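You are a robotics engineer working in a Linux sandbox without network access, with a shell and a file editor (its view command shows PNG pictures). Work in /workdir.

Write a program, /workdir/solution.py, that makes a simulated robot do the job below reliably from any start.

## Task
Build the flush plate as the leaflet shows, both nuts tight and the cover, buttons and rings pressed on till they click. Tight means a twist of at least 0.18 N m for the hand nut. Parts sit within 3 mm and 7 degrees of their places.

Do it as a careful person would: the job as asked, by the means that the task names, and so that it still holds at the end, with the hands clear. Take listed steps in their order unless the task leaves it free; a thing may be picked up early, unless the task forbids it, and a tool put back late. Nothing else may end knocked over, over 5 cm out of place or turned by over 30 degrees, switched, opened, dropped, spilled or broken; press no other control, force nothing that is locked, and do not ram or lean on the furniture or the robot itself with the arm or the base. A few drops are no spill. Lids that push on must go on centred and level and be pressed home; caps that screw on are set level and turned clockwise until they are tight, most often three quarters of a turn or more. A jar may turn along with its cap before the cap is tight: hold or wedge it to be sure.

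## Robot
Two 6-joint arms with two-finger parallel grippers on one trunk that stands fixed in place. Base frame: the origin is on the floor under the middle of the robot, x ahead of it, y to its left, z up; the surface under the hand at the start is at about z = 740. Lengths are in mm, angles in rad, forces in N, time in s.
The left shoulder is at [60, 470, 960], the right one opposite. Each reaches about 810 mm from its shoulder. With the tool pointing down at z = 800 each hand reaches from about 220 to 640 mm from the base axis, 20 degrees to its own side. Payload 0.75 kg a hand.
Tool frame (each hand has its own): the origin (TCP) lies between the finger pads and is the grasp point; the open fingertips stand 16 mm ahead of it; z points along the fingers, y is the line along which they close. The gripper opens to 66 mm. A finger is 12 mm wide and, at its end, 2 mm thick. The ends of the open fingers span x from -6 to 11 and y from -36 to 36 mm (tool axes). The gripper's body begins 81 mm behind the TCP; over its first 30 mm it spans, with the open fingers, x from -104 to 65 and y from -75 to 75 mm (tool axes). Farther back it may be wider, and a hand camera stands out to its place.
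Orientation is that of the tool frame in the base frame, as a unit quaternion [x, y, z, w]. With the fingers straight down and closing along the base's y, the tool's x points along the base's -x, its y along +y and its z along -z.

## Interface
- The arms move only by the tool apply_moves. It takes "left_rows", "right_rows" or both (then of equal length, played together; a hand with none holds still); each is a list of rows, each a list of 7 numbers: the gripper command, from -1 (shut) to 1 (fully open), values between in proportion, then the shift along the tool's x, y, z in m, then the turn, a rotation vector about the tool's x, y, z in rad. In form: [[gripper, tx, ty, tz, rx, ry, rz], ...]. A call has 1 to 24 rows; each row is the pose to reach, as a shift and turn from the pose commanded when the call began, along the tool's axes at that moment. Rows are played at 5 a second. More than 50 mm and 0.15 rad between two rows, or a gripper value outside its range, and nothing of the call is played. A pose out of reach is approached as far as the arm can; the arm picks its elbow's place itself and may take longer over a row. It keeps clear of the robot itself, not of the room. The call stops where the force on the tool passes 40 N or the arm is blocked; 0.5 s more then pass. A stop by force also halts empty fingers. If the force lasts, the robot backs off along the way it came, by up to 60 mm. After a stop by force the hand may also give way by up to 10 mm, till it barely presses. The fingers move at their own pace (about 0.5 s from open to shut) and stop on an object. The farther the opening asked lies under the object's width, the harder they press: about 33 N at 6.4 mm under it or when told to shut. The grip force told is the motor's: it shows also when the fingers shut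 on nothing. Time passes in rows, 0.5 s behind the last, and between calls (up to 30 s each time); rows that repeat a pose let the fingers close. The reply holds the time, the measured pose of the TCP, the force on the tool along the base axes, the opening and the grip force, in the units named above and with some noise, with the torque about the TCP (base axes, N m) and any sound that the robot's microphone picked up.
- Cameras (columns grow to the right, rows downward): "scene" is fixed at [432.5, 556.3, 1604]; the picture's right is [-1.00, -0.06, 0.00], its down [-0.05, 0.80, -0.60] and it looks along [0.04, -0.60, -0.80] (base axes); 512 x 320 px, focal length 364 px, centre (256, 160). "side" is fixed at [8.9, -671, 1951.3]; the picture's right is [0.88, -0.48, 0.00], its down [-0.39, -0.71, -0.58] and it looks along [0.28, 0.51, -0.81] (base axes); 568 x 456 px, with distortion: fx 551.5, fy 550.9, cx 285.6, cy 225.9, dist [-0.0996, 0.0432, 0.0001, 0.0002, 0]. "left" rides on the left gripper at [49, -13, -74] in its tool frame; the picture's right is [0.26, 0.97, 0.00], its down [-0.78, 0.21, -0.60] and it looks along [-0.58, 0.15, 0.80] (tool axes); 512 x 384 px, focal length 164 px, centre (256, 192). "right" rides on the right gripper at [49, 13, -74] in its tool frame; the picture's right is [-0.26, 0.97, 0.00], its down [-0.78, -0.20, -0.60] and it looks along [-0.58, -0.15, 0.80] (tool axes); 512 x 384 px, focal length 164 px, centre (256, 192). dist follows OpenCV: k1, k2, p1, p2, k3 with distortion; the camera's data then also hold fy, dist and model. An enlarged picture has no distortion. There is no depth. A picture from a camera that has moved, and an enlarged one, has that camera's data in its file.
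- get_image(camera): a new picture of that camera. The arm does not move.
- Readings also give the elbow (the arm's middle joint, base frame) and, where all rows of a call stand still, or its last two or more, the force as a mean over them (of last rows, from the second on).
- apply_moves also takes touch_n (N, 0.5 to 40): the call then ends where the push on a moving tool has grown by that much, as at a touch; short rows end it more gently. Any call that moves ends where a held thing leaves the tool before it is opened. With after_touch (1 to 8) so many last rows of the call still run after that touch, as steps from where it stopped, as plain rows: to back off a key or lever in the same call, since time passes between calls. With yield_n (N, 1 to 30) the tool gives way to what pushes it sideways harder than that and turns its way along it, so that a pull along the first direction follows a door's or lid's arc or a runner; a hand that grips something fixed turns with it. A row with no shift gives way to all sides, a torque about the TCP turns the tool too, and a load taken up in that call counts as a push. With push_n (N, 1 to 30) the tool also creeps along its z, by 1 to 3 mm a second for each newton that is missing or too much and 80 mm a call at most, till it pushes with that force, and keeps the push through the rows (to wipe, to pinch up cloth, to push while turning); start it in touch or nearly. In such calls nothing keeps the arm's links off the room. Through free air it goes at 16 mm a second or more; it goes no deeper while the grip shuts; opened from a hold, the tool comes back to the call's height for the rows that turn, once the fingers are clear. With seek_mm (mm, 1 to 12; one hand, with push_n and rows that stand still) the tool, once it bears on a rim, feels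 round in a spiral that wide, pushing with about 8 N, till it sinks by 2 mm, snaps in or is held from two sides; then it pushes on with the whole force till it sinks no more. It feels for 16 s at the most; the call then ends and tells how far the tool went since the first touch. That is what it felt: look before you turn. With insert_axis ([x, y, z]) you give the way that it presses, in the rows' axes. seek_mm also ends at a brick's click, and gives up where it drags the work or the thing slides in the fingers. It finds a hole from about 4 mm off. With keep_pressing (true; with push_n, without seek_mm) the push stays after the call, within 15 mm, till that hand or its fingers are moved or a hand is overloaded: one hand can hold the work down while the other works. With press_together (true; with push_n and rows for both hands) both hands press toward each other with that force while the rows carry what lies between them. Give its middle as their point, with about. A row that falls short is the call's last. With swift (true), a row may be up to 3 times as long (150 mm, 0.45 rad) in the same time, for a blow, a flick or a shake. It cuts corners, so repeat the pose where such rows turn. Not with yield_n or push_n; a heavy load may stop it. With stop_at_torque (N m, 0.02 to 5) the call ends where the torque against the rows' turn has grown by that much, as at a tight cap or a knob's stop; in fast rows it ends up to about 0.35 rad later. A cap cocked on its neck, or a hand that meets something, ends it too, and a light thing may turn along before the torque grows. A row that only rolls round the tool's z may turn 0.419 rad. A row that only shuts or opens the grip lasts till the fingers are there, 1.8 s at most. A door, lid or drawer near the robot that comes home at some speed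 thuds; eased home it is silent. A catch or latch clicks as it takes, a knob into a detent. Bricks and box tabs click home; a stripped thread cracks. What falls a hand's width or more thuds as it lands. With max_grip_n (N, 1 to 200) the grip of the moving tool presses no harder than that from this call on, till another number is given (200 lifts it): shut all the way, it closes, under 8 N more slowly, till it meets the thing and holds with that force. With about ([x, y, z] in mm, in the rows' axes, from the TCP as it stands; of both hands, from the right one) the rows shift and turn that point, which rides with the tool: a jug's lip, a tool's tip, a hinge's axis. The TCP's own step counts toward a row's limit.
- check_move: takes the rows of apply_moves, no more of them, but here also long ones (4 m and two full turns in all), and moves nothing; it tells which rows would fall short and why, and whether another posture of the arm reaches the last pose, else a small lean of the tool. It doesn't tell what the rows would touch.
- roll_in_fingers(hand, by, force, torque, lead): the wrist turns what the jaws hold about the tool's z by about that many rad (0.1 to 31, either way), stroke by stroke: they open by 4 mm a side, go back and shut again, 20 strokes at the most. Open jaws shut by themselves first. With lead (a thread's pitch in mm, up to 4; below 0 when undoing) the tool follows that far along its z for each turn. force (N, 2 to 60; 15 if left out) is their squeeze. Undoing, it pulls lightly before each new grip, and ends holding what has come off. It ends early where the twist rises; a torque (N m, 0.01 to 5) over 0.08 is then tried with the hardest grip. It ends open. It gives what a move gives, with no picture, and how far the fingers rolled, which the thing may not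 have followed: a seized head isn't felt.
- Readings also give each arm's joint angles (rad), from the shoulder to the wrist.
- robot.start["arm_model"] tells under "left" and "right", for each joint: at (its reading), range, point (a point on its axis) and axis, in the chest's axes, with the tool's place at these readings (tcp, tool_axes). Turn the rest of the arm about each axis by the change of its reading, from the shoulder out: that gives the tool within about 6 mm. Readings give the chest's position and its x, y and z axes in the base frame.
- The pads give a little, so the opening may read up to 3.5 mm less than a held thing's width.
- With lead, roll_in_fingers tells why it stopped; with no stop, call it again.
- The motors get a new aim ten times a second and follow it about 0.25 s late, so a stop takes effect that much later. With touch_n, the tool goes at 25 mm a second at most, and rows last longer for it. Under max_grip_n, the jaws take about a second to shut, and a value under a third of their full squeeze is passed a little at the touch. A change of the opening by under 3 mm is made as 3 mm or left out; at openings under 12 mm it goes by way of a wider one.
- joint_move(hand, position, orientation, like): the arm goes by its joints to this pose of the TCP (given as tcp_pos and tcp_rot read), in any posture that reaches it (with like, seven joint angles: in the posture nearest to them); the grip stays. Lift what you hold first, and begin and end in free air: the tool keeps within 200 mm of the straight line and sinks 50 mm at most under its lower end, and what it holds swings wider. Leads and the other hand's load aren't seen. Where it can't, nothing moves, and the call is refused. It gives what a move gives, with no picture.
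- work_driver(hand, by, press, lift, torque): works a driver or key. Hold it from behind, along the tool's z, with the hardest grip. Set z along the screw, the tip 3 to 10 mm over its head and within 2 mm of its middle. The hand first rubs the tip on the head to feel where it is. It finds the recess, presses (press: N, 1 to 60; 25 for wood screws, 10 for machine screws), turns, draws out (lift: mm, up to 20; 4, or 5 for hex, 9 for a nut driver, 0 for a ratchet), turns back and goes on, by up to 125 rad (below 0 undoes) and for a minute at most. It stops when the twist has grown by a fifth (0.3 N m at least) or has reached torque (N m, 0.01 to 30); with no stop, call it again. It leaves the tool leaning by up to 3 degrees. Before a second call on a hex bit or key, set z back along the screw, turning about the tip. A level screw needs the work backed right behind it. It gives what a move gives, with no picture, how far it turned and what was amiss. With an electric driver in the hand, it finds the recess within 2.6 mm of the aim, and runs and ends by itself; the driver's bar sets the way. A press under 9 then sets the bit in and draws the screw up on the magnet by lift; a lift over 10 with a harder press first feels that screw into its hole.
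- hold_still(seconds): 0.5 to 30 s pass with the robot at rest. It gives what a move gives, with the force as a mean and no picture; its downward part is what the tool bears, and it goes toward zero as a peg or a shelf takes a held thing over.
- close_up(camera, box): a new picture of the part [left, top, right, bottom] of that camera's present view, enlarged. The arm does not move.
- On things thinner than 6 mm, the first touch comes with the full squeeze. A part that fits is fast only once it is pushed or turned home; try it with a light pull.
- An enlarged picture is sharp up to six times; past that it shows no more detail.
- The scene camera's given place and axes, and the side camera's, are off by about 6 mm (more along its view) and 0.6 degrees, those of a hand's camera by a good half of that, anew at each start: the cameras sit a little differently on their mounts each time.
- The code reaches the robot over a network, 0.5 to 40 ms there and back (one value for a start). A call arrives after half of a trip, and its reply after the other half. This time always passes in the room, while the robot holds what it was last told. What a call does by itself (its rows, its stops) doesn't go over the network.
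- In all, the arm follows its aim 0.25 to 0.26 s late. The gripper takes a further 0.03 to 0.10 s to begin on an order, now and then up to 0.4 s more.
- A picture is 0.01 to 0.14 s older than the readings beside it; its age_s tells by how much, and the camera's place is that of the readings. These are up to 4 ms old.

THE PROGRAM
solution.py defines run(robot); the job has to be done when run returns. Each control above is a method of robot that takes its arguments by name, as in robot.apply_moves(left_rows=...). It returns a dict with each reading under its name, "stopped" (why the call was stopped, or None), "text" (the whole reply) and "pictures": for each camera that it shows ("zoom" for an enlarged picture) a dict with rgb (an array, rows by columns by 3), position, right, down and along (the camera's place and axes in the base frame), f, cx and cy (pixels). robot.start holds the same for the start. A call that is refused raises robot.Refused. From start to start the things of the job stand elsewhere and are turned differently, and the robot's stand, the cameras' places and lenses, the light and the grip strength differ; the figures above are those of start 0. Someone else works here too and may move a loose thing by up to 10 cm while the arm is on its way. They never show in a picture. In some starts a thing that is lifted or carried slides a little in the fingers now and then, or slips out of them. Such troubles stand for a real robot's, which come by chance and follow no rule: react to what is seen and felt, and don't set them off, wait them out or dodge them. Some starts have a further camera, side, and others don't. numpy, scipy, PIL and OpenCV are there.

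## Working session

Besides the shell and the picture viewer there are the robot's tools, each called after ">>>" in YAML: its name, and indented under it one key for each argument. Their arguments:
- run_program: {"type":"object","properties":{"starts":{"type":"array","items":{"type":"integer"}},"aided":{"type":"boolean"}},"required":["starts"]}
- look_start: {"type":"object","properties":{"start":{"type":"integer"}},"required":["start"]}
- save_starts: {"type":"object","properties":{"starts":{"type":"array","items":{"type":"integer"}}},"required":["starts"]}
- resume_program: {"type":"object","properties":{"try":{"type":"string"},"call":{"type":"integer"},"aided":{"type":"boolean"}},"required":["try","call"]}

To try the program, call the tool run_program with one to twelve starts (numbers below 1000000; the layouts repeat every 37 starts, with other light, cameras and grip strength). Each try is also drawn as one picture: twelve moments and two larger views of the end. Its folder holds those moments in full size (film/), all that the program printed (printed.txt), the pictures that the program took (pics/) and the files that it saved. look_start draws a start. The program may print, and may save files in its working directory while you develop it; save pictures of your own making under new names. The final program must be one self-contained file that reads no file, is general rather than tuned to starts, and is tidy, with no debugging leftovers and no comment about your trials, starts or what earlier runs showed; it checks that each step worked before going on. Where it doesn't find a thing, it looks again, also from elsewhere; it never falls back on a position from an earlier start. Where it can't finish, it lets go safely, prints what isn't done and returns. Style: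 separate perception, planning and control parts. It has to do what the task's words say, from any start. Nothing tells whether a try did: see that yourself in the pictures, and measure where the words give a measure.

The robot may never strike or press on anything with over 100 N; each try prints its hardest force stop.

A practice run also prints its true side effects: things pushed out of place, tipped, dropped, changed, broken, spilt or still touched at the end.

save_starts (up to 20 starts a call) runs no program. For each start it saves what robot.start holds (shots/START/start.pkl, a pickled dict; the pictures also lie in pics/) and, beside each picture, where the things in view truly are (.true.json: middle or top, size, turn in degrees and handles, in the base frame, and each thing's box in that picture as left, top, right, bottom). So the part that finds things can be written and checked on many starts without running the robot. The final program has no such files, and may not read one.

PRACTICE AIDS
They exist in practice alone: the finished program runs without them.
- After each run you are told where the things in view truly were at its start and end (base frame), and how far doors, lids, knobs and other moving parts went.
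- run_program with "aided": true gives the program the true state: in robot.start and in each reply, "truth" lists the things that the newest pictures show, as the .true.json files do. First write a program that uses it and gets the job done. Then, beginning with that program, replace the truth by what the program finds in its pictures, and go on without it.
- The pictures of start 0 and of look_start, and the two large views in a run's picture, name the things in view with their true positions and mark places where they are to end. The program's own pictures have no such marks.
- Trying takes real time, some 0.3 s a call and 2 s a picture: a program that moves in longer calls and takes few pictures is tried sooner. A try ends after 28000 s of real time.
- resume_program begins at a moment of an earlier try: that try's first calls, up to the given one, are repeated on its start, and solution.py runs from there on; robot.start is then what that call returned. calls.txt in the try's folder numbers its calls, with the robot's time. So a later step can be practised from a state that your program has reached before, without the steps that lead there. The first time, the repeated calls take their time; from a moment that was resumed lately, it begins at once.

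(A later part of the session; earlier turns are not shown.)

```bash
cd /workdir; cat src/a_math.py src/b_model.py
```

```text
"""Builds the flush plate with two arms, guided by the hand cameras.

The file has five parts: geometry, models of the things and of the robot, perception, planning
and control. Lengths are in mm, angles in rad. Poses are 4 x 4 matrices. The "work frame" has its
origin under the middle of the back plate, on top of the board, with x toward the wall and z up.
"""
from functools import partial

import cv2
import numpy as np
from scipy.ndimage import distance_transform_edt, gaussian_filter1d, maximum_filter
from scipy.spatial import ConvexHull, cKDTree
from scipy.spatial.transform import Rotation

# ======================================================================================
# Geometry
# ======================================================================================

X, Y, Z = np.eye(3)
norm = np.linalg.norm


def unit(v):
    v = np.asarray(v, float)
    return v / np.maximum(norm(v, axis=-1, keepdims=True), 1e-12)


def wrap(angle):
    return (angle + np.pi) % (2 * np.pi) - np.pi


def turn(vector):
    """Rotation matrix of a rotation vector."""
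    return cv2.Rodrigues(np.asarray(vector, float))[0]


def turn_of(rotation):
    return Rotation.from_matrix(rotation).as_rotvec()


def turn_between(a, b):
    """The shortest rotation vector that takes direction a to direction b."""
    axis = np.cross(a, b)
    if norm(axis) < 1e-9:
        axis = np.cross(a, X if abs(a[0]) < 0.9 else Y) * 1e-9
    return unit(axis) * np.arctan2(norm(axis), np.dot(a, b))


def frame(position=(0, 0, 0), rotation=np.eye(3)):
    pose = np.eye(4)
    pose[:3, :3], pose[:3, 3] = rotation, position
    return pose


def level(x, y, z=0.0, yaw=0.0):
    return frame((x, y, z), turn(Z * yaw))


def yaw_of(pose):
    return np.arctan2(pose[1, 0] - pose[0, 1], pose[0, 0] + pose[1, 1])


def tilt_of(pose):
    return np.arccos(np.clip(pose[2, 2], -1, 1))


def inv(pose):
    return frame(-pose[:3, :3].T @ pose[:3, 3], pose[:3, :3].T)


def put(pose, points):
    return np.asarray(points, float) @ pose[:3, :3].T + pose[:3, 3]


def shifted(pose, shift):
    return frame(pose[:3, 3] + shift, pose[:3, :3])


def raised(pose, height):
    return shifted(pose, Z * height)


def nudged(pose, step, centre=None):
    """The pose shifted by step[:3] and turned by step[3:] about a centre (else its origin)."""
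    centre = pose[:3, 3] if centre is None else centre
    rotation = turn(step[3:])
    return frame(rotation @ (pose[:3, 3] - centre) + centre + step[:3], rotation @ pose[:3, :3])


def step_between(a, b):
    """The step for which nudged(a, step) is b."""
    return np.r_[b[:3, 3] - a[:3, 3], turn_of(b[:3, :3] @ a[:3, :3].T)]


def skew(v):
    return np.array([[0, -v[2], v[1]], [v[2], 0, -v[0]], [-v[1], v[0], 0]])


def spread(shift, angle):
    """Covariance of a step with these standard deviations."""
    return np.diag(np.r_[np.ones(3) * shift, np.ones(3) * angle] ** 2)


def grid(low, high, spacing):
    """The multiples of a spacing between two corners, as rows by columns by 2."""
    return np.stack(np.meshgrid(*[np.arange(np.ceil(a / spacing), b / spacing) * spacing for a, b in zip(low, high)],
                                indexing='ij'), -1)


# ======================================================================================
# Models of the things and of the robot
# ======================================================================================

class Shape:
    """A rigid shape: samples along its edges, for matching pictures, and the solids it fills.

    A sample holds its place, its tangent, the normals of the two faces that meet there, its
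    spacing, how well it shows when both faces are seen, and its number along the edge."""

    def __init__(self):
        self.edges, self.walls, self.solids = np.zeros((0, 15)), [], []

    @staticmethod
    def _samples(points, tangent, face_a, face_b, spacing, crease):
        one = np.ones((len(points), 1))
        return np.hstack([points, tangent * one, face_a * one, face_b * one, spacing * one, crease * one,
                          np.arange(len(points))[:, None]])

    def line(self, p, q, face_a, face_b, crease=1.0):
        p, q = np.array(p, float), np.array(q, float)
        count = 8 * int(np.ceil(norm(q - p) / 12))
        points = p + (q - p) * ((np.arange(count) + 0.5) / count)[:, None]
        self.edges = np.vstack([self.edges, self._samples(points, unit(q - p), unit(face_a), unit(face_b),
                                                          norm(q - p) / count, crease)])
        return self

    def prism(self, corners, bottom, top, which='tsb', crease=1.0):
        """Top, side and bottom edges of an upright prism whose corners run anticlockwise."""
        corners = np.c_[corners, np.zeros(len(corners))]
        for p, q, r in zip(corners, np.roll(corners, -1, 0), np.roll(corners, -2, 0)):
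            face = np.cross(q - p, Z)
            if 't' in which:
                self.line(p + Z * top, q + Z * top, face, Z, crease)
            if 'b' in which:
                self.line(p + Z * bottom, q + Z * bottom, face, -Z, crease)
            if 's' in which:
                self.line(q + Z * bottom, q + Z * top, face, np.cross(r - q, Z), crease)
        return self

    def box(self, low, high, which='', holes=()):
        """A solid box with upright holes (x, y, radius), and those of its edges that are named."""
        (x0, y0, z0), (x1, y1, z1) = low, high = np.sort([low, high], axis=0)
        self.solids.append((np.vstack([np.eye(3), -np.eye(3)]), np.r_[high, -low], None, holes))
        return self.prism([(x0, y0), (x1, y0), (x1, y1), (x0, y1)], z0, z1, which)

    def hull(self, points):
        planes = np.unique(np.round(ConvexHull(points).equations, 6), axis=0)
        self.solids.append((planes[:, :3], -planes[:, 3], None, ()))
        return self

    def tube(self, bore, radius, bottom, top, at=(0, 0)):
        self.solids.append((np.array([Z, -Z]), np.array([top, -bottom]), (*at, radius), [(*at, bore)] * bool(bore)))
        return self

    def lathe(self, profile, at=(0, 0), crease=0.5):
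        """Edges of a turned profile of (radius, z) points that has the material on its left."""
        profile = np.array(profile, float)
        way = unit(np.diff(profile, axis=0))
        for (radius, z), before, after in zip(profile[1:], way, way[1:]):
            count = int(max(32, 2 ** np.ceil(np.log2(8 * radius))))
            angle = np.arange(count) * 2 * np.pi / count
            out = np.c_[np.cos(angle), np.sin(angle), 0 * angle]
            faces = [out * w[1] - Z * w[0] for w in (before, after)]
            self.edges = np.vstack([self.edges, self._samples(out * radius + (*at, z), np.cross(Z, out), *faces,
                                                              2 * np.pi * radius / count, crease)])
        self.walls += [(np.array([*at, 0.0]), p[0], p[1], q[1]) for p, q, w in zip(profile, profile[1:], way)
                       if w[1] > 0.98 and q[1] - p[1] > 2]
        return self

    def samples(self, eye):
        """The edge samples, with the outlines that round walls have as seen from a point."""
        rows = [self.edges]
        for axis, radius, bottom, top in self.walls:
            toward = (eye - axis) * (1, 1, 0)
            if norm(toward) < 1.2 * radius:
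                continue
            cosine, toward = radius / norm(toward), unit(toward)
            for side in (-1, 1):
                out = toward * cosine + np.cross(Z, toward) * side * np.sqrt(1 - cosine ** 2)
                heights = bottom + (top - bottom) * (np.arange(16)[:, None] + 0.5) / 16
                rows.append(self._samples(axis + out * radius + Z * heights, Z, out + 0.2 * toward,
                                          out - 0.2 * toward, (top - bottom) / 16, 1))
        return np.vstack(rows)

    def first_hit(self, origin, rays, graze=0.0):
        """How far unit rays run till they enter a solid and stay in it for more than a graze."""
        def through_circle(x, y, radius):
            offset, flat = origin[:2] - (x, y), rays[:, :2]
            a, b = (flat ** 2).sum(1) + 1e-12, flat @ offset
            square = b * b - a * (offset @ offset - radius ** 2)
            half = np.sqrt(np.maximum(square, 0))
            return np.where(square > 0, (-b - half) / a, np.inf), np.where(square > 0, (half - b) / a, -np.inf)

        nearest = np.full(len(rays), np.inf)
        for normals, levels, circle, holes in self.solids:
            slope = normals @ rays.T
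            slope[np.abs(slope) < 1e-9] = 1e-9
            cross = (levels - normals @ origin)[:, None] / slope
            enter, leave = np.where(slope < 0, cross, -np.inf).max(0), np.where(slope > 0, cross, np.inf).min(0)
            if circle:
                a, b = through_circle(*circle)
                enter, leave = np.maximum(enter, a), np.minimum(leave, b)
            for hole in holes:
                a, b = through_circle(*hole)
                enter = np.where((a <= enter + graze) & (b > enter), b, enter)
            nearest = np.where((leave > enter + graze) & (enter > 0), np.minimum(nearest, enter), nearest)
        return nearest

    def distance(self, points):
        """A lower bound on the distance of points from the solids; negative inside."""
        nearest = np.full(len(points), np.inf)
        for normals, levels, circle, holes in self.solids:
            away = (normals @ points.T - levels[:, None]).max(0)
            if circle:
                away = np.maximum(away, np.hypot(*(points[:, :2] - circle[:2]).T) - circle[2])
            for x, y, radius in holes:
                away = np.maximum(away, radius - np.hypot(*(points[:, :2] - (x, y)).T))
            nearest = np.minimum(nearest, away)
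        return nearest


class Body:
    def __init__(self, shape, pose=None):
        self.shape, self.pose = shape, np.eye(4) if pose is None else pose


def clearance(points, bodies):
    """For each point, its least distance from the bodies."""
    return np.min([body.shape.distance(put(inv(body.pose), points)) for body in bodies], axis=0)


def relief(cells, bodies):
    """The height of the bodies' tops over points."""
    eye = Z * 1e5
    rays = unit(cells.reshape(-1, 2) @ np.eye(2, 3) - eye)
    hits = [body.shape.first_hit(put(inv(body.pose), eye), rays @ body.pose[:3, :3]) for body in bodies]
    return (eye[2] + np.min(hits, axis=0) * rays[:, 2]).reshape(cells.shape[:-1])


# The back plate and what goes on it. Heights count from the board.
PLATE_TOP, POST_TOP, SOCKET_TOP, STUD_TOP = 8.0, 40.9, 18.1, 34.1
PITCH = 42.0  # studs (along x), sockets and cover holes (along y) lie this far from the middle
PLATE_HALF, COVER_HALF = np.array([60.8, 93.8]), np.array([65, 98])
COUNTER = -9.0
BOARD = np.array([[-160.0, -340.0], [220.0, 320.0]])


def plate_shape():
    shape = Shape().box((*-PLATE_HALF, 0), (*PLATE_HALF, PLATE_TOP - 0.45), 't')
    for a in (-1, 1):
        for b in (-1, 1):
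            shape.box((a * 51.05, b * 84.2, PLATE_TOP), (a * 60.95, b * 93.8, POST_TOP), 'ts')
        shape.lathe([(15, PLATE_TOP), (10, PLATE_TOP), (10, SOCKET_TOP - 0.9), (9.1, SOCKET_TOP), (7.2, SOCKET_TOP),
                     (6.3, SOCKET_TOP - 0.9), (6.3, PLATE_TOP)], (0, a * PITCH))
        shape.tube(6.3, 10, PLATE_TOP, SOCKET_TOP, (0, a * PITCH))
        shape.lathe([(2.93, PLATE_TOP), (2.93, STUD_TOP - 1), (1.95, STUD_TOP), (0, STUD_TOP)], (a * PITCH, 0))
        shape.tube(0, 3, PLATE_TOP, STUD_TOP, (a * PITCH, 0))
    return shape


def board_shape():
    """The board with the wooden blocks that hold the back plate."""
    shape = Shape().box((*BOARD[0], COUNTER), (*BOARD[1], -0.6))
    (x0, y0), (x1, y1) = BOARD
    shape.line((x0, y0, -0.6), (x0, y1, -0.6), -X, Z)
    for b, y in ((-1, y0), (1, y1)):
        shape.line((x0, y, -0.6), (x1, y, -0.6), b * Y, Z)
        for a in (-1, 1):
            shape.box((a * 39.55, b * 94.7, 0), (a * 69.4, b * 102.35, 7), 'ts')
            shape.box((a * 61.7, b * 72.6, 0), (a * 69.4, b * 102.35, 7), 'ts')
    return shape


def leaflet_shape():
    low, high = [[np.array([104.6 + 0.24 * z, y, z]) for y in (-280.5, 140.5)] for z in (0.5, 296)]
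    face = (-1, 0, 0.24)
    shape = Shape().line(*low, face, -Z).line(low[0], high[0], face, -Y).line(low[1], high[1], face, Y)
    return shape.hull(low + high + [(219, y, 0) for y in (-280, 140)])


def fixtures_shape():
    """The other wooden rails, rings and pegs on the board."""
    shape = Shape()
    for a in (-1, 1):
        shape.box((117, 240 + a * 17, 0), (153, 240 + a * 27, 10))
    for x, y, radius in ((-35, 155, 12), (-35, 217, 12), (-35, 277, 6), (-97, 277, 6), (-97, 217, 3), (-97, 155, 3),
                         (-100, -151, 5.5), (-100, -224, 5.5)):
        shape.tube(0, radius, 0, 10, (x, y))
    return shape


def room_shape():
    """The counter, the wall and the row of toiletries beside the board."""
    shape = Shape().box((-175, -1200, -100), (230, 1200, COUNTER)).box((220, -1200, -100), (400, 1200, 900))
    return shape.box((-116, -420, COUNTER), (30, -372, 14)).box((55, -420, COUNTER), (112, -372, 65))


def brace_shape():
    half = [(54, -13), (54, 13), (16, 13), (16, 64), (-16, 64), (-16, 13)]
    shape = Shape().prism(half + [(-x, -y) for x, y in half], 0, 10, crease=0.5)
    wide, narrow = [(0, a * PITCH, 10.5) for a in (-1, 1)], [(a * PITCH, 0, 3.5) for a in (-1, 1)]
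    for x, y, radius in wide + narrow:
        shape.lathe([(radius + 2, 10), (radius, 10), (radius, 0), (radius + 2, 0)], (x, y), 0.7)
    return shape.box((-16, -64, 0), (16, 64, 10), holes=wide).box((-54, -13, 0), (54, 13, 10), holes=narrow)


COVER_HOLES = [(0, PITCH, 26.8), (0, -PITCH, 20.9)]


def cover_shape():
    shape = Shape().prism([(-65, -98), (65, -98), (65, 98), (-65, 98)], 0, 37)
    for x, y, radius in COVER_HOLES:
        shape.lathe([(radius + 5, 37), (radius, 37), (radius, 33), (radius + 5, 33)], (x, y), 1)
    for a in (-1, 1):
        shape.box((a * 62, -98, 0), (a * 65, 98, 37)).box((-65, a * 95, 0), (65, a * 98, 37))
    return shape.box((-65, -98, 33), (65, 98, 37), holes=COVER_HOLES)


def rod_shape():
    return Shape().lathe([(0, 0), (5, 0), (6, 1), (6, 33), (5, 34), (0, 34)]).tube(0, 6, 0, 34)


def spring_shape():
    shape = Shape().lathe([(7.6, 7), (7.6, 0.6), (8.8, 0.6), (8.8, 13.4), (7.6, 13.4), (7.6, 7)], crease=0)
    return shape.tube(7.6, 8.8, 0.6, 13.4)


def nut_shape():
    shape = Shape().lathe([(0, 0), (8, 0), (8, 6), (13.3, 6), (14.05, 6.8), (14.05, 16), (13.1, 17), (4.4, 17),
                           (3.4, 16), (3.4, 0)])
    return shape.tube(3.4, 14, 6, 17).tube(3.4, 8, 0, 6)


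def button_shape(radius):
    edge = radius + 0.15
    shape = Shape().lathe([(0, 0), (10, 0), (10, 10), (edge - 1.3, 10), (edge, 11.3), (edge, 22.5),
                           (edge - 1.55, 24), (0, 24)])
    return shape.tube(0, radius, 10, 24).tube(0, 10, 0, 10)


def ring_shape(radius):
    bore, spigot = radius - 5.8, radius - 3
    shape = Shape().lathe([(bore, 5), (bore, 0.7), (bore + 0.7, 0), (spigot, 0), (spigot, 5), (radius - 0.7, 5),
                           (radius, 5.6), (radius, 10.15), (radius - 0.8, 11), (bore + 0.8, 11), (bore, 10.15), (bore, 5)])
    return shape.tube(bore, radius, 5, 11).tube(bore, spigot, 0, 5)


PINCH = np.array([2.6, 0, 10])  # the middle of the pads' ends, in the tool frame
TIP = np.array([7.6, 0, 16])  # the edge of the fingertips that is lowest when the tool leans


def finger_corners(gap, side):
    """Corners of a finger's cross-sections, from its tip to its root, in the tool frame."""
    sections = [(16, -2.4, 7.6, -0.1, 1.7), (-24, -16.6, 15.5, 3.95, 20), (-48, -25, 27, 5, 36), (-85, -30, 27, 5, 36)]
    return np.array([[(x, side * (gap / 2 + y), z) for x, y in ((x1, y0), (x1, y1), (x0, y1), (x0, y0))]
                     for z, x0, x1, y0, y1 in sections])


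def fingers_shape(gap):
    shape = Shape()
    for side in (-1, 1):
        corners = finger_corners(gap, side)
        tip, base = corners[:2]
        faces = np.cross(np.roll(tip, -1, 0) - tip, base - tip)
        faces *= np.sign(((tip - corners[:2].mean((0, 1))) * faces).sum(1))[:, None]
        for k in range(4):
            shape.line(tip[k], tip[(k + 1) % 4], faces[k], Z, 0.5).line(tip[k], base[k], faces[k - 1], faces[k], 0.5)
        shape.hull(corners[:2].reshape(-1, 3)).hull(corners[1:].reshape(-1, 3))
    return shape


def box_points(low, high, spacing):
    grid = np.meshgrid(*[np.linspace(a, b, int((b - a) / spacing) + 2) for a, b in zip(low, high)])
    points = np.stack(grid, -1).reshape(-1, 3)
    return points[(np.isclose(points, low) | np.isclose(points, high)).any(1)]


HAND_POINTS = np.vstack([box_points((-32, -77, -100), (32, 77, -66), 12), box_points((30, -30, -105), (66, 30, -70), 12),
                         box_points((-116, -24, -140), (-40, 24, -92), 16), box_points((-40, -36, -235), (36, 36, -100), 24)])


def tool_points(gap):
    """Points on the hand and on its fingers, in the tool frame."""
    points = [HAND_POINTS]
    for side in (-1, 1):
        corners = finger_corners(gap, side)
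        for lower, upper, rings in zip(corners, corners[1:3], (10, 4)):
            for along in np.arange(rings) / rings:
                ring = lower + (upper - lower) * along
                points += [ring + (np.roll(ring, 1, 0) - ring) * k / 3 for k in range(3)]
    return np.vstack(points)


# Colours as logarithms relative to the board's wood: brightness, red over green and blue over green,
# and how far each may stray.
WHITE, BLACK = ((0.4, -0.17, 0.3), (0.35, 0.1, 0.13)), ((-0.95, -0.2, 0.32), (0.4, 0.13, 0.16))
RED, BLUE = ((-0.6, 0.8, 0.12), (0.7, 0.35, 0.25)), ((-0.45, -0.45, 0.8), (0.7, 0.22, 0.24))
STEEL, GOLD = ((-0.1, -0.13, 0.26), (0.55, 0.1, 0.13)), ((-0.1, 0, -0.2), (0.6, 0.15, 0.35))


class Kind:
    """What is known of a kind of part.

    `pinches` are the places where it can be taken: x, y, the heading along the pads, the width
    between them and a cost. The fingertips reach down to the height `tips` on it. `spins` are the
    turns about its axis that leave it alike. `topples` are the tilts, in degrees, at which it can
    lie when it does not stand; then it is taken at the height `waist` along its axis."""

    def __init__(self, shape, colour, radius, height, tips, waist=None, topples=(), pinches=None, spins=None,
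                 reversible=False):
        self.shape, self.radius, self.height, self.tips, self.waist = shape, radius, height, tips, waist
        self.colour, self.topples, self.reversible = np.array(colour), np.radians(topples), reversible
        self.round = pinches is None
        self.pinches = pinches or [(0, 0, 0, 2 * radius, 0)]
        self.spins = spins or np.arange(24) * np.pi / 12
        self.middle = Z * height / 2
        points = np.random.default_rng(0).uniform(-1, 1, (8000, 3)) * (radius, radius, height / 2) + self.middle
        depths = shape.distance(points)
        self.core = points[depths < depths.min() / 3][:32]

    def grounded(self, yaw, tilt):
        """Its pose when it touches level ground, with its middle over the origin."""
        rotation = turn(Z * yaw) @ turn(Y * tilt)
        return frame((*-(rotation @ self.middle)[:2], -(self.shape.edges[:, :3] @ rotation[2]).min()), rotation)

    def attitudes(self, toppled):
        """The poses in which it can rest on level ground."""
        if toppled:
            return [self.grounded(k * np.pi / 6, tilt) for tilt in self.topples for k in range(12 if tilt < 3 else 1)]
        return [self.grounded(yaw, 0) for yaw in np.arange(0, 2 * np.pi / len(self.spins) - 0.01, np.pi / 12)]

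    def readings(self, pose):
        """The poses that a part can be taken to have: one that lies may have either end for its top."""
        flipped = pose @ frame(Z * self.height, turn(Y * np.pi))
        return [one for one in ([pose, flipped] if self.reversible else [pose]) if one is pose or tilt_of(one) < 2]


def both_ways(pinches):
    return [(x, y, heading + back, width, cost) for x, y, heading, width, cost in pinches for back in (0, np.pi)]


BRACE = Kind(brace_shape(), BLACK, 66, 10, 1.5, spins=[0, np.pi], pinches=both_ways(
    [(-x, 0, 0, 26, x / 60) for x in (32, 44)] + [(0, y, np.pi / 2, 32, y / 60) for y in (29, 42, 55)]))
COVER = Kind(cover_shape(), WHITE, 118, 37, 25, spins=[0], pinches=both_ways(
    [(0, -3, 0, 37, 0), (0, -80.5, 0, 36, 1.5), (0, 83.5, 0, 30, 1.5),
     (-43, -PITCH, np.pi / 2, 45, 2), (-46, PITCH, np.pi / 2, 39, 2)]))
NUT = Kind(nut_shape(), WHITE, 13.6, 17, 5, 11.5, (45, 65, 90, 180))
RED_ROD, BLUE_ROD = [Kind(rod_shape(), colour, 6, 34, 17, 23, (90,), reversible=True) for colour in (RED, BLUE)]
SPRING = Kind(spring_shape(), STEEL, 9, 14, 2.5, 7, (90,), reversible=True)
LARGE_BUTTON, SMALL_BUTTON = [Kind(button_shape(radius), WHITE, radius, 24, 16, 17, (45, 90, 180)) for radius in (23, 17)]
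LARGE_RING, SMALL_RING = [Kind(ring_shape(radius), GOLD, radius, 11, 4.5, 7, (18, 180)) for radius in (29.6, 23.65)]


class Part(Body):
    """A part: where it is believed to be, and where it belongs.

    On its way down it first meets what takes it at the height `entry`, and comes to rest at the
    height `rest` until it is screwed or pressed home."""

    def __init__(self, name, kind, place, entry, rest, home):
        super().__init__(kind.shape)
        self.name, self.kind, self.seat, self.entry, self.rest = name, kind, level(*place, home), entry, rest
        self.pose, self.seated, self.last_seen, self.presses = None, False, None, 0

    def lose(self):
        self.pose, self.seated, self.last_seen = None, False, self.pose

    @property
    def in_place(self):
        """Whether it lies on what takes it, about as far down as it goes by itself."""
        return self.pose is not None and self.lines_up(self.pose, self.rest + 3, 0.15)

    def lines_up(self, pose, height, tilt):
        """Whether a pose is in line with its place, and within this height and tilt."""
        turned = 0 if self.kind.round else np.abs(wrap(yaw_of(pose) - np.array(self.kind.spins))).min()
        return (norm(pose[:2, 3] - self.seat[:2, 3]) < 3 and self.seat[2, 3] - 3 < pose[2, 3] < height
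                and tilt_of(pose) < tilt and turned < 0.06)

    @property
    def proud(self):
        """How far it stands above its home."""
        return self.pose[2, 3] - self.seat[2, 3]

    def at(self, height):
        return raised(self.seat, height - self.seat[2, 3])

    def corners(self, pose=None):
        reach = self.kind.radius * (1 if self.kind.round else 0.8)
        return put(self.pose if pose is None else pose,
                   [(x, y, z) for x in (-reach, reach) for y in (-reach, reach) for z in (0, self.kind.height)])


def parts_list():
    """The parts in the leaflet's order."""
    middle, red, blue = (0, 0), (0, PITCH), (0, -PITCH)
    return [Part('cross brace', BRACE, middle, STUD_TOP, 8, 8),
            Part('far hand nut', NUT, (PITCH, 0), STUD_TOP, 24, 18),
            Part('near hand nut', NUT, (-PITCH, 0), STUD_TOP, 24, 18),
            Part('red push rod', RED_ROD, red, SOCKET_TOP, 8, 8),
            Part('blue push rod', BLUE_ROD, blue, SOCKET_TOP, 8, 8),
            Part('spring on the red rod', SPRING, red, 42, 18, 18),
            Part('spring on the blue rod', SPRING, blue, 42, 18, 18),
            Part('cover plate', COVER, middle, POST_TOP, 10, 9),
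            Part('large flush button', LARGE_BUTTON, red, 42, 33, 32),
            Part('small flush button', SMALL_BUTTON, blue, 42, 33, 32),
            Part('large trim ring', LARGE_RING, red, 56, 42, 41),
            Part('small trim ring', SMALL_RING, blue, 56, 42, 41)]
```

```bash
cd /workdir; cat src/c_kin.py src/d_see.py
```

```text
class Linkage:
    """Closed-form kinematics of one arm, in the base frame.

    The joints are: waist, shoulder, elbow, forearm roll, wrist pitch and hand roll. All are zero
    with the arm stretched out level along x; the pitches count downward."""

    TOOL = np.array([[0.0, 0, 1], [0, 1, 0], [-1, 0, 0]])

    def __init__(self, model, chest):
        self.used = [k for k, (low, high) in enumerate(model['range']) if high > low]
        points, tcp = np.array(model['point']) + chest, np.array(model['tcp']) + chest
        self.shoulder = points[1]
        self.upper = norm(points[3] - points[1])
        self.fore = norm(points[5] - points[3])
        self.hand = norm(tcp - points[5])
        q = self.inverse(frame(tcp, np.transpose(model['tool_axes'])))
        self.sign = np.sign((self.chain(q)[2] * np.array(model['axis'])[self.used]).sum(1))
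        self.zero = q - self.sign * np.array(model['at'])[self.used]
        self.low, self.high = np.sort(self.sign * np.array(model['range'])[self.used].T + self.zero, axis=0)

    def chain(self, q):
        """The tool's pose, and a point on and the direction of each joint's axis."""
        rotation, point, points, axes = np.eye(3), self.shoulder, [], []
        for angle, axis, length in zip(q, (Z, Y, Y, X, Y, X), (0, self.upper, self.fore, 0, self.hand, 0)):
            points.append(point)
            axes.append(rotation @ axis)
            rotation = rotation @ turn(axis * angle)
            point = point + rotation[:, 0] * length
        return frame(point, rotation @ self.TOOL), np.array(points), np.array(axes)

    def forward(self, q):
        return self.chain(q)[0]

    def jacobian(self, q, point=None):
        """Step of the tool, about a point that rides with it, per turn of each joint."""
        pose, points, axes = self.chain(q)
        point = pose[:3, 3] if point is None else point
        return np.vstack([np.cross(axes, point - points).T, axes.T])

    def stretch(self, pose):
        """Distance from the shoulder to the wrist."""
        return norm(pose[..., :3, 3] - pose[..., :3, 2] * self.hand - self.shoulder, axis=-1)

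    def inverse(self, pose):
        x, y, z = pose[:3, 3] - pose[:3, 2] * self.hand - self.shoulder
        cosine = (x * x + y * y + z * z - self.upper ** 2 - self.fore ** 2) / (2 * self.upper * self.fore)
        waist, elbow = np.arctan2(y, x), np.arccos(np.clip(cosine, -1, 0.999))
        shoulder = -np.arctan2(z, np.hypot(x, y)) - np.arctan2(self.fore * np.sin(elbow),
                                                               self.upper + self.fore * np.cos(elbow))
        r = (turn(Z * waist) @ turn(Y * (shoulder + elbow))).T @ pose[:3, :3] @ self.TOOL.T
        return np.array([waist, shoulder, elbow, np.arctan2(r[1, 0], -r[2, 0]),
                         np.arccos(np.clip(r[0, 0], -1, 1)), np.arctan2(r[0, 1], r[0, 2])])

    def fuse(self, pose, angles):
        """Joint angles that agree best with a reading of the tool's pose and of the joints."""
        q = self.sign * np.array(angles)[self.used] + self.zero
        weight = np.r_[[1 / 0.06] * 3, [1 / 0.0006] * 3]
        rows = np.vstack([self.jacobian(q) * weight[:, None], np.eye(6) / 0.0008])
        misfit = np.r_[step_between(self.forward(q), pose) * weight, np.zeros(6)]
        return q + np.linalg.lstsq(rows, misfit, rcond=None)[0]


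def pointing(heading, tilt):
    """Tool orientation: the fingers close level and lean toward the heading by the tilt."""
    return turn(Z * heading) @ turn(-Y * tilt) @ np.diag([-1.0, 1, -1])


# ======================================================================================
# Perception
# ======================================================================================

class Picture:
    """A picture with its pinhole camera. `told` is the camera's pose as the robot gives it,
    `screens` are bodies that hide things in this picture alone, and `wood` is the board's colour."""

    def __init__(self, data):
        left, _, right = np.linalg.svd(np.transpose([data['right'], data['down'], data['along']]))
        self.told = frame(data['position'], left @ right)
        self.pose = self.told
        self.rgb = np.clip(data['rgb'], 0, 255).astype(np.uint8)
        self.focal, self.centre = data['f'], np.array([data['cx'], data['cy']]) - 0.5
        self.size = np.array(self.rgb.shape[1::-1])
        self.screens, self.wood, self._edge_maps = [], None, {}

    def project(self, points):
        """Pixels and depths of points."""
        local = put(inv(self.pose), points)
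        return local[..., :2] / np.maximum(local[..., 2:], 1e-3) * self.focal + self.centre, local[..., 2]

    def inside(self, pixels, margin=3):
        return ((pixels > margin) & (pixels < self.size - 1 - margin)).all(-1)

    def shows(self, points, bodies=()):
        """Which points lie in the picture, hidden by nothing."""
        pixels, depth = self.project(points)
        shown = self.inside(pixels) & (depth > 15)
        shown[shown] = in_sight(self.pose[:3, 3], points[shown], [*bodies, *self.screens])
        return shown

    def colours(self, points):
        """Logarithms of the colours at a two-dimensional array of points."""
        pixels = self.project(points)[0]
        return np.log(np.concatenate([lookup(self.rgb, some) for some in np.array_split(pixels, len(pixels) // 2000 + 1)]) + 8)

    def likeness(self, points, colour):
        """For each row of points, how well they have a colour (0 to 1)."""
        tints = (self.colours(points) - self.wood) @ np.array([[1 / 3, 1, 0], [1 / 3, -1, -1], [1 / 3, 0, 1]])
        return np.exp(-0.5 * (((tints - colour[0]) / colour[1]) ** 2).sum(-1)).mean(-1)

    def flow(self, points, centre):
        """How the pixels of points move per step of those points about a centre."""
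        axes, local = self.pose[:3, :3].T, put(inv(self.pose), points)
        shift = (axes[:2] - (local[:, :2] / local[:, 2:])[:, :, None] * axes[2]) * (self.focal / local[:, 2, None, None])
        return np.concatenate([shift, np.cross((points - centre)[:, None], shift)], 2)

    def edges_at(self, pixels, blur):
        """Edge strength, levelled out, as a vector of twice the edge normal's angle."""
        shrink = max(1, int(blur / 1.5))
        if blur not in self._edge_maps:
            scale = max(0.8, blur / 3)
            smooth = cv2.GaussianBlur(np.log(self.rgb + np.float32(24)), (0, 0), scale)
            across, down = cv2.Sobel(smooth, cv2.CV_32F, 1, 0) / 8, cv2.Sobel(smooth, cv2.CV_32F, 0, 1) / 8
            xx, yy, xy = [(a * b) @ np.ones(3, np.float32) for a, b in ((across, across), (down, down), (across, down))]
            levelled = np.dstack([xx - yy, 2 * xy]) / (xx + yy + (0.06 / scale) ** 2)[..., None]
            blurred = cv2.GaussianBlur(levelled, (0, 0), blur * 0.7)[::shrink, ::shrink]
            self._edge_maps[blur] = (blurred * 10000).astype(np.int16)
        return lookup(self._edge_maps[blur], pixels / shrink) / 10000

    def find_edges(self, pixels, normals, reach):
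        """Offset along its normal of the best edge near each pixel, and trust in it (0 to 1)."""
        half = int(np.ceil(2 * (reach + 3)))
        offsets = np.arange(-half, half + 1) * 0.5
        line, along = pixels[:, None] + offsets[:, None] * normals[:, None], normals[:, None, ::-1] * (-1, 1)
        profile = np.mean([lookup(self.rgb, line + k * along, cv2.BORDER_REPLICATE) for k in range(-2, 3)], axis=0)
        slope = 2 * norm(gaussian_filter1d(profile, 1.4, axis=1, order=1), axis=2) / (profile.mean((1, 2))[:, None] + 30)
        before, here, after = slope[:, :-2], slope[:, 1:-1], slope[:, 2:]
        offsets = offsets[1:-1]
        merit = np.sqrt(here) * np.exp(-0.7 * (offsets / reach) ** 2) * ((here >= before) & (here > after)
                                                                         & (np.abs(offsets) <= reach))
        best = np.arange(len(pixels)), merit.argmax(1)
        before, here, after, found = before[best], here[best], after[best], merit[best] > 0
        fine = 0.25 * (before - after) / np.minimum(before - 2 * here + after, -1e-9)
        return (offsets[best[1]] + fine) * found, found * here ** 2 / (here ** 2 + 0.04 ** 2)


def lookup(image, pixels, border=cv2.BORDER_CONSTANT):
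    """Interpolated values of an image at a two-dimensional array of pixels."""
    return np.float32(cv2.remap(image, np.asarray(pixels, np.float32), None, cv2.INTER_LINEAR, borderMode=border))


def in_sight(eye, points, bodies, own=None):
    """Which points no body hides. The points may lie on the surface of the body `own`."""
    rays, free = unit(points - eye), np.ones(len(points), bool)
    for body in bodies:
        back = inv(body.pose)
        hit = body.shape.first_hit(put(back, eye), rays @ back[:3, :3].T, 1.2 if body is own else 0)
        free &= hit > norm(points - eye, axis=1) - 1.5
    return free


class Outline:
    """The samples of some bodies' edges that a picture should show, about `spacing` pixels apart."""

    def __init__(self, picture, bodies, screens=(), spacing=4.0):
        eye, parts = picture.pose[:3, 3], []
        for body in bodies:
            local_eye = put(inv(body.pose), eye)
            samples = body.shape.samples(local_eye)
            a, b = [((local_eye - samples[:, :3]) * samples[:, k:k + 3]).sum(1) > 0 for k in (6, 9)]
            weights = np.where(a & b, samples[:, 13], a | b)
            points = put(body.pose, samples[:, :3])
            pixels, depth = picture.project(points)
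            tangent = (picture.project(points + 0.01 * samples[:, 3:6] @ body.pose[:3, :3].T)[0] - pixels) * 100
            length = norm(tangent, axis=1) + 1e-9
            every = 2 ** np.clip(np.round(np.log2(spacing / (length * samples[:, 12]))), 0, 8)
            keep = np.flatnonzero((weights > 0) & (depth > 15) & picture.inside(pixels)
                                  & (samples[:, 14] % every == every // 2) & (length * depth > 0.25 * picture.focal))
            if len(keep):
                keep = keep[in_sight(eye, points[keep], [*bodies, *screens, *picture.screens], body)]
            parts.append((points[keep], pixels[keep], unit(tangent[keep, ::-1] * (1, -1)), weights[keep],
                          picture.focal / depth[keep]))
        self.picture = picture
        self.points, self.pixels, self.normals, self.weights, self.scale = map(np.concatenate, zip(*parts))

    def agreement(self, pixels, blur):
        """For each set of pixels (sets x samples x 2), the sum of the edges that fit the samples."""
        x, y = self.normals.T
        wanted = (np.c_[x * x - y * y, 2 * x * y] * self.weights[:, None]).astype(np.float32).ravel()
        return np.concatenate([self.picture.edges_at(some, blur).reshape(len(some), -1) @ wanted
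                               for some in np.array_split(pixels, len(pixels) // 2000 + 1)])


class Match:
    """Lays the edges of bodies on those in pictures, by one step of them all about a centre.

    `cov` is the covariance of that step beforehand. `riders` move along and `screens` stay; both
    only hide edges. Afterwards `step` is the best step, `information` its inverse covariance as
    the pictures alone give it, `share` the part of the visible edges that was found and `count`
    the number of samples."""

    def __init__(self, pictures, bodies, cov, centre, screens=(), riders=(), seed=0):
        self.pictures, self.bodies, self.riders, self.screens = pictures, bodies, riders, list(screens)
        self.rng = np.random.default_rng(seed)
        self.centre, self.cov = np.array(centre, float), cov + np.eye(6) * 1e-12
        self.step, self.information, self.share, self.count = np.zeros(6), np.zeros((6, 6)), 0.0, 0
        for shrink in (1.0, 0.35):
            self._search(np.linalg.cholesky(self.cov) * shrink)
        for width in (10, 6, 4, 4):
            self._refine(width)

    def moved(self, pose):
        return nudged(pose, self.step, self.centre)

    def _outlines(self, spacing):
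        bodies, riders = [[Body(b.shape, self.moved(b.pose)) for b in group] for group in (self.bodies, self.riders)]
        outlines = [Outline(picture, bodies, riders + self.screens, spacing) for picture in self.pictures]
        return [(o, o.picture.flow(o.points, self.centre + self.step[:3])) for o in outlines if len(o.points) > 5]

    def _search(self, root):
        """Random search that narrows down while the edge maps sharpen."""
        views = [(o, (flow @ root).astype(np.float32)) for o, flow in self._outlines(7)]
        sways = [np.sqrt((flow ** 2).sum((1, 2)).mean()) for _, flow in views]
        if not views or max(sways) < 2:
            return
        mean, width, best = np.zeros(6), np.eye(6), np.zeros((1, 6))
        for sharpening in (3, 4.5, 6, 9, 13):
            tries = np.vstack([best, mean + self.rng.standard_normal((1000, 6)) @ width.T]).astype(np.float32)
            score = 0
            for (outline, flow), sway in zip(views, sways):
                blur = 1.5 * 2 ** (np.clip(np.round(2 * np.log2(sway / sharpening / 1.5)), 0, 5) / 2)
                pixels = (tries @ flow.reshape(-1, 6).T).reshape(len(tries), -1, 2) + outline.pixels.astype(np.float32)
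                score = score + outline.agreement(pixels, blur)
            best = tries[np.argsort(0.004 * abs(score.max()) * (tries ** 2).sum(1) - score)[:30]]
            mean, width = best[:10].mean(0), np.linalg.cholesky(np.cov(best.T) * 1.2 + 1e-4 * np.eye(6))
        self.step = self.step + root @ best[0]

    def _refine(self, width):
        """Robust least squares on the nearest edges, within `width` times their usual misfit."""
        rows = []
        for outline, flow in self._outlines(4):
            usual = np.hypot(0.35, 0.1 * np.median(outline.scale))
            offsets, trust = outline.picture.find_edges(outline.pixels, outline.normals, width * usual)
            rows.append((np.einsum('ni,nij->nj', outline.normals, flow) / usual, offsets / usual, trust, outline.weights))
        if not rows:
            return
        slopes, offsets, trust, weights = map(np.concatenate, zip(*rows))
        prior, change = np.linalg.inv(self.cov), np.zeros(6)
        for _ in range(6):
            misfit = offsets - slopes @ change
            # Neighbouring samples err alike, so each counts for a fifth.
            pull = slopes.T * (0.2 * weights * trust / (1 + (3.5 * misfit / width) ** 2) ** 2)
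            change = np.linalg.solve(pull @ slopes + prior, pull @ offsets - prior @ self.step)
        self.step, self.information, self.count = self.step + change, pull @ slopes, len(misfit)
        self.share = ((np.abs(misfit) < 1.7) * trust * weights).sum() / weights.sum()

    @property
    def cov_after(self):
        return np.linalg.inv(self.information + np.linalg.inv(self.cov))


def board_places(pictures, bodies, height):
    """Likely poses of the work frame in the base frame, the best first, from far pictures."""
    xs, ys, yaws = np.arange(300, 700, 8.0), np.arange(-260, 260, 8.0), np.radians(np.arange(-12, 13, 3))
    places = np.stack(np.meshgrid(xs, ys, [height], indexing='ij'), -1).reshape(-1, 1, 3)
    middle, score = places.mean((0, 1)), np.zeros((len(yaws), len(places)))
    for picture, blur in pictures:
        for k, yaw in enumerate(yaws):
            picture.pose = picture.told
            outline = Outline(picture, [Body(b.shape, level(*middle, yaw) @ b.pose) for b in bodies], spacing=8)
            if len(outline.points):
                score[k] += outline.agreement(picture.project(outline.points - middle + places)[0], blur)
    score = score.reshape(len(yaws), len(xs), len(ys))
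    peaks = np.argwhere(score == maximum_filter(score, (5, 7, 7)))
    peaks = peaks[np.argsort(-score[tuple(peaks.T)])]
    return [(level(xs[i], ys[j], height, yaws[k]), score[k, i, j]) for k, i, j in peaks[:5]]


def scan_for(kind, attitude, places, spacing, pictures, shown):
    """How well pictures show a part in an attitude at each of some places, by its colour and its
    edges. `shown` tells for each picture and place how much that picture counts."""
    core, colours, edges = put(attitude, kind.core), np.zeros(shown.shape), np.zeros(shown.shape)
    for picture, weights, row in zip(pictures, shown, colours):
        some = np.flatnonzero(weights)
        if len(some):
            row[some] = picture.likeness(places[some, None] + core[::3], kind.colour)
    colour = (colours * shown).sum(0) / (shown.sum(0) + 0.1)
    likely = np.flatnonzero(colour > 0.3)
    patches = np.unique(places[likely, :2] // (40 + 0.6 * kind.radius), axis=0, return_inverse=True)[1].ravel()
    for patch in np.unique(patches):
        for picture, weights, row in zip(pictures, shown, edges):
            some = likely[(patches == patch) & (weights[likely] > 0)]
            if len(some):
                middle = places[some].mean(0)
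                outline = Outline(picture, [Body(kind.shape, shifted(attitude, middle))], spacing=2 + kind.radius / 5)
                if len(outline.points) > 8:
                    blur = 1.5 * 2 ** (np.clip(np.round(2 * np.log2(0.5 * spacing * outline.scale[0])), 0, 6) / 2)
                    pixels = picture.project(outline.points - middle + places[some, None])[0]
                    row[some] = outline.agreement(pixels, blur) / outline.weights.sum()
    return (edges * np.sqrt(colours) * shown).sum(0) / (shown.sum(0) + 0.3)


class Calibration:
    """Where one hand truly is in the work frame, learnt from where its camera is found to be.

    The unknowns are the work frame's place and turn (4), an offset of each joint (6) and the
    error of the camera's mount (6). What they leave over varies smoothly with the posture, and
    drifts from sight to sight, since the plate and the board lie loose."""

    LEFT_OVER, JITTER, REACH = spread(0.8, 0.005), spread(0.1, 0.0007), 0.4
    DRIFT, JUMP = spread((0.25, 0.25, 0.12), (0.0003, 0.0003, 0.0008)), spread((8, 8, 2), (0.008, 0.008, 0.02))

    def __init__(self, link, place, mount, mount_cov):
        self.link, self.mount = link, mount
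        self.guess = np.r_[place[:3, 3], yaw_of(place), np.zeros(12)]
        self.prior = np.diag(np.r_[14, 14, 2, 0.03, [0.03] * 6, np.zeros(6)] ** 2)
        self.prior[10:, 10:] = mount_cov
        self.values, self.sights, self.drifted = self.guess, [], 0
        self.postures, self.slopes = np.zeros((0, 6)), np.zeros((0, 16))
        self.pulls, self.inverse = np.zeros((0, 6)), np.zeros((0, 0))

    @property
    def base(self):
        """The base frame in the work frame."""
        return inv(level(*self.values[:4]))

    @property
    def camera_in_tool(self):
        return nudged(self.mount, self.values[10:])

    def _nominal(self, q):
        """The camera's pose by the unknowns alone, and its slopes in them."""
        base, q = self.base, q + self.values[4:10]
        tool = self.link.forward(q)
        camera = tool @ self.camera_in_tool
        axes, tool_axes = np.kron(np.eye(2), base[:3, :3]), np.kron(np.eye(2), tool[:3, :3])
        place = -np.c_[np.eye(6)[:, :3], np.r_[np.cross(Z, camera[:3, 3] - self.values[:3]), Z]]
        return base @ camera, axes @ np.hstack([place, self.link.jacobian(q, camera[:3, 3]), tool_axes])

    def _likeness(self, q):
        return np.exp(-0.5 * ((self.postures - q) ** 2).sum(1) / self.REACH ** 2)

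    def camera(self, q):
        nominal = self.base @ self.link.forward(q + self.values[4:10]) @ self.camera_in_tool
        return nudged(nominal, self.LEFT_OVER @ (self._likeness(q) @ self.pulls))

    def camera_cov(self, q):
        slopes = self._nominal(q)[1]
        shared = slopes @ self.prior @ self.slopes.T + np.kron(self._likeness(q), self.LEFT_OVER)
        return slopes @ self.prior @ slopes.T + self.LEFT_OVER + self.JITTER - shared @ self.inverse @ shared.T

    def tool(self, q):
        return self.camera(q) @ inv(self.camera_in_tool)

    def true_joints(self, tool):
        return self.link.inverse(inv(self.base) @ tool)

    def joints(self, tool, rounds=2):
        """The joint readings at which the tool has this pose."""
        q = self.true_joints(tool) - self.values[4:10]
        for _ in range(rounds):
            q = self.true_joints(tool @ inv(self.tool(q)) @ self.base @ self.link.forward(q + self.values[4:10]))
            q = q - self.values[4:10]
        return q

    def learn(self, q, camera, information, jumped=False):
        """Takes in that the camera was found at this pose while the joints read q."""
        self.drifted = self.drifted + (self.JUMP if jumped else self.DRIFT)
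        self.sights.append((q, camera, np.linalg.inv(information + np.linalg.inv(spread(50, 0.3))) + self.JITTER,
                            self.drifted))
        if len(self.sights) > 36:
            postures = np.array([sight[0] for sight in self.sights])
            del self.sights[np.argmin([norm(postures[k + 1:] - postures[k], axis=1).min() for k in range(32)])]
        self.postures = np.array([sight[0] for sight in self.sights])
        since = [self.drifted - sight[3] for sight in self.sights]
        noise = np.kron([self._likeness(posture) for posture in self.postures], self.LEFT_OVER)
        noise += np.block([[np.minimum(a, b) for a in since] for b in since])
        for k, sight in enumerate(self.sights):
            noise[6 * k:6 * k + 6, 6 * k:6 * k + 6] += sight[2]
        for _ in range(3 if len(self.sights) < 8 else 1):
            poses, slopes = zip(*[self._nominal(posture) for posture in self.postures])
            self.slopes = np.vstack(slopes)
            misfit = np.concatenate([step_between(pose, sight[1]) for pose, sight in zip(poses, self.sights)])
            self.inverse = np.linalg.inv(self.slopes @ self.prior @ self.slopes.T + noise)
            pulls = self.inverse @ (misfit + self.slopes @ (self.values - self.guess))
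            self.values, self.pulls = self.guess + self.prior @ self.slopes.T @ pulls, pulls.reshape(-1, 6)
```

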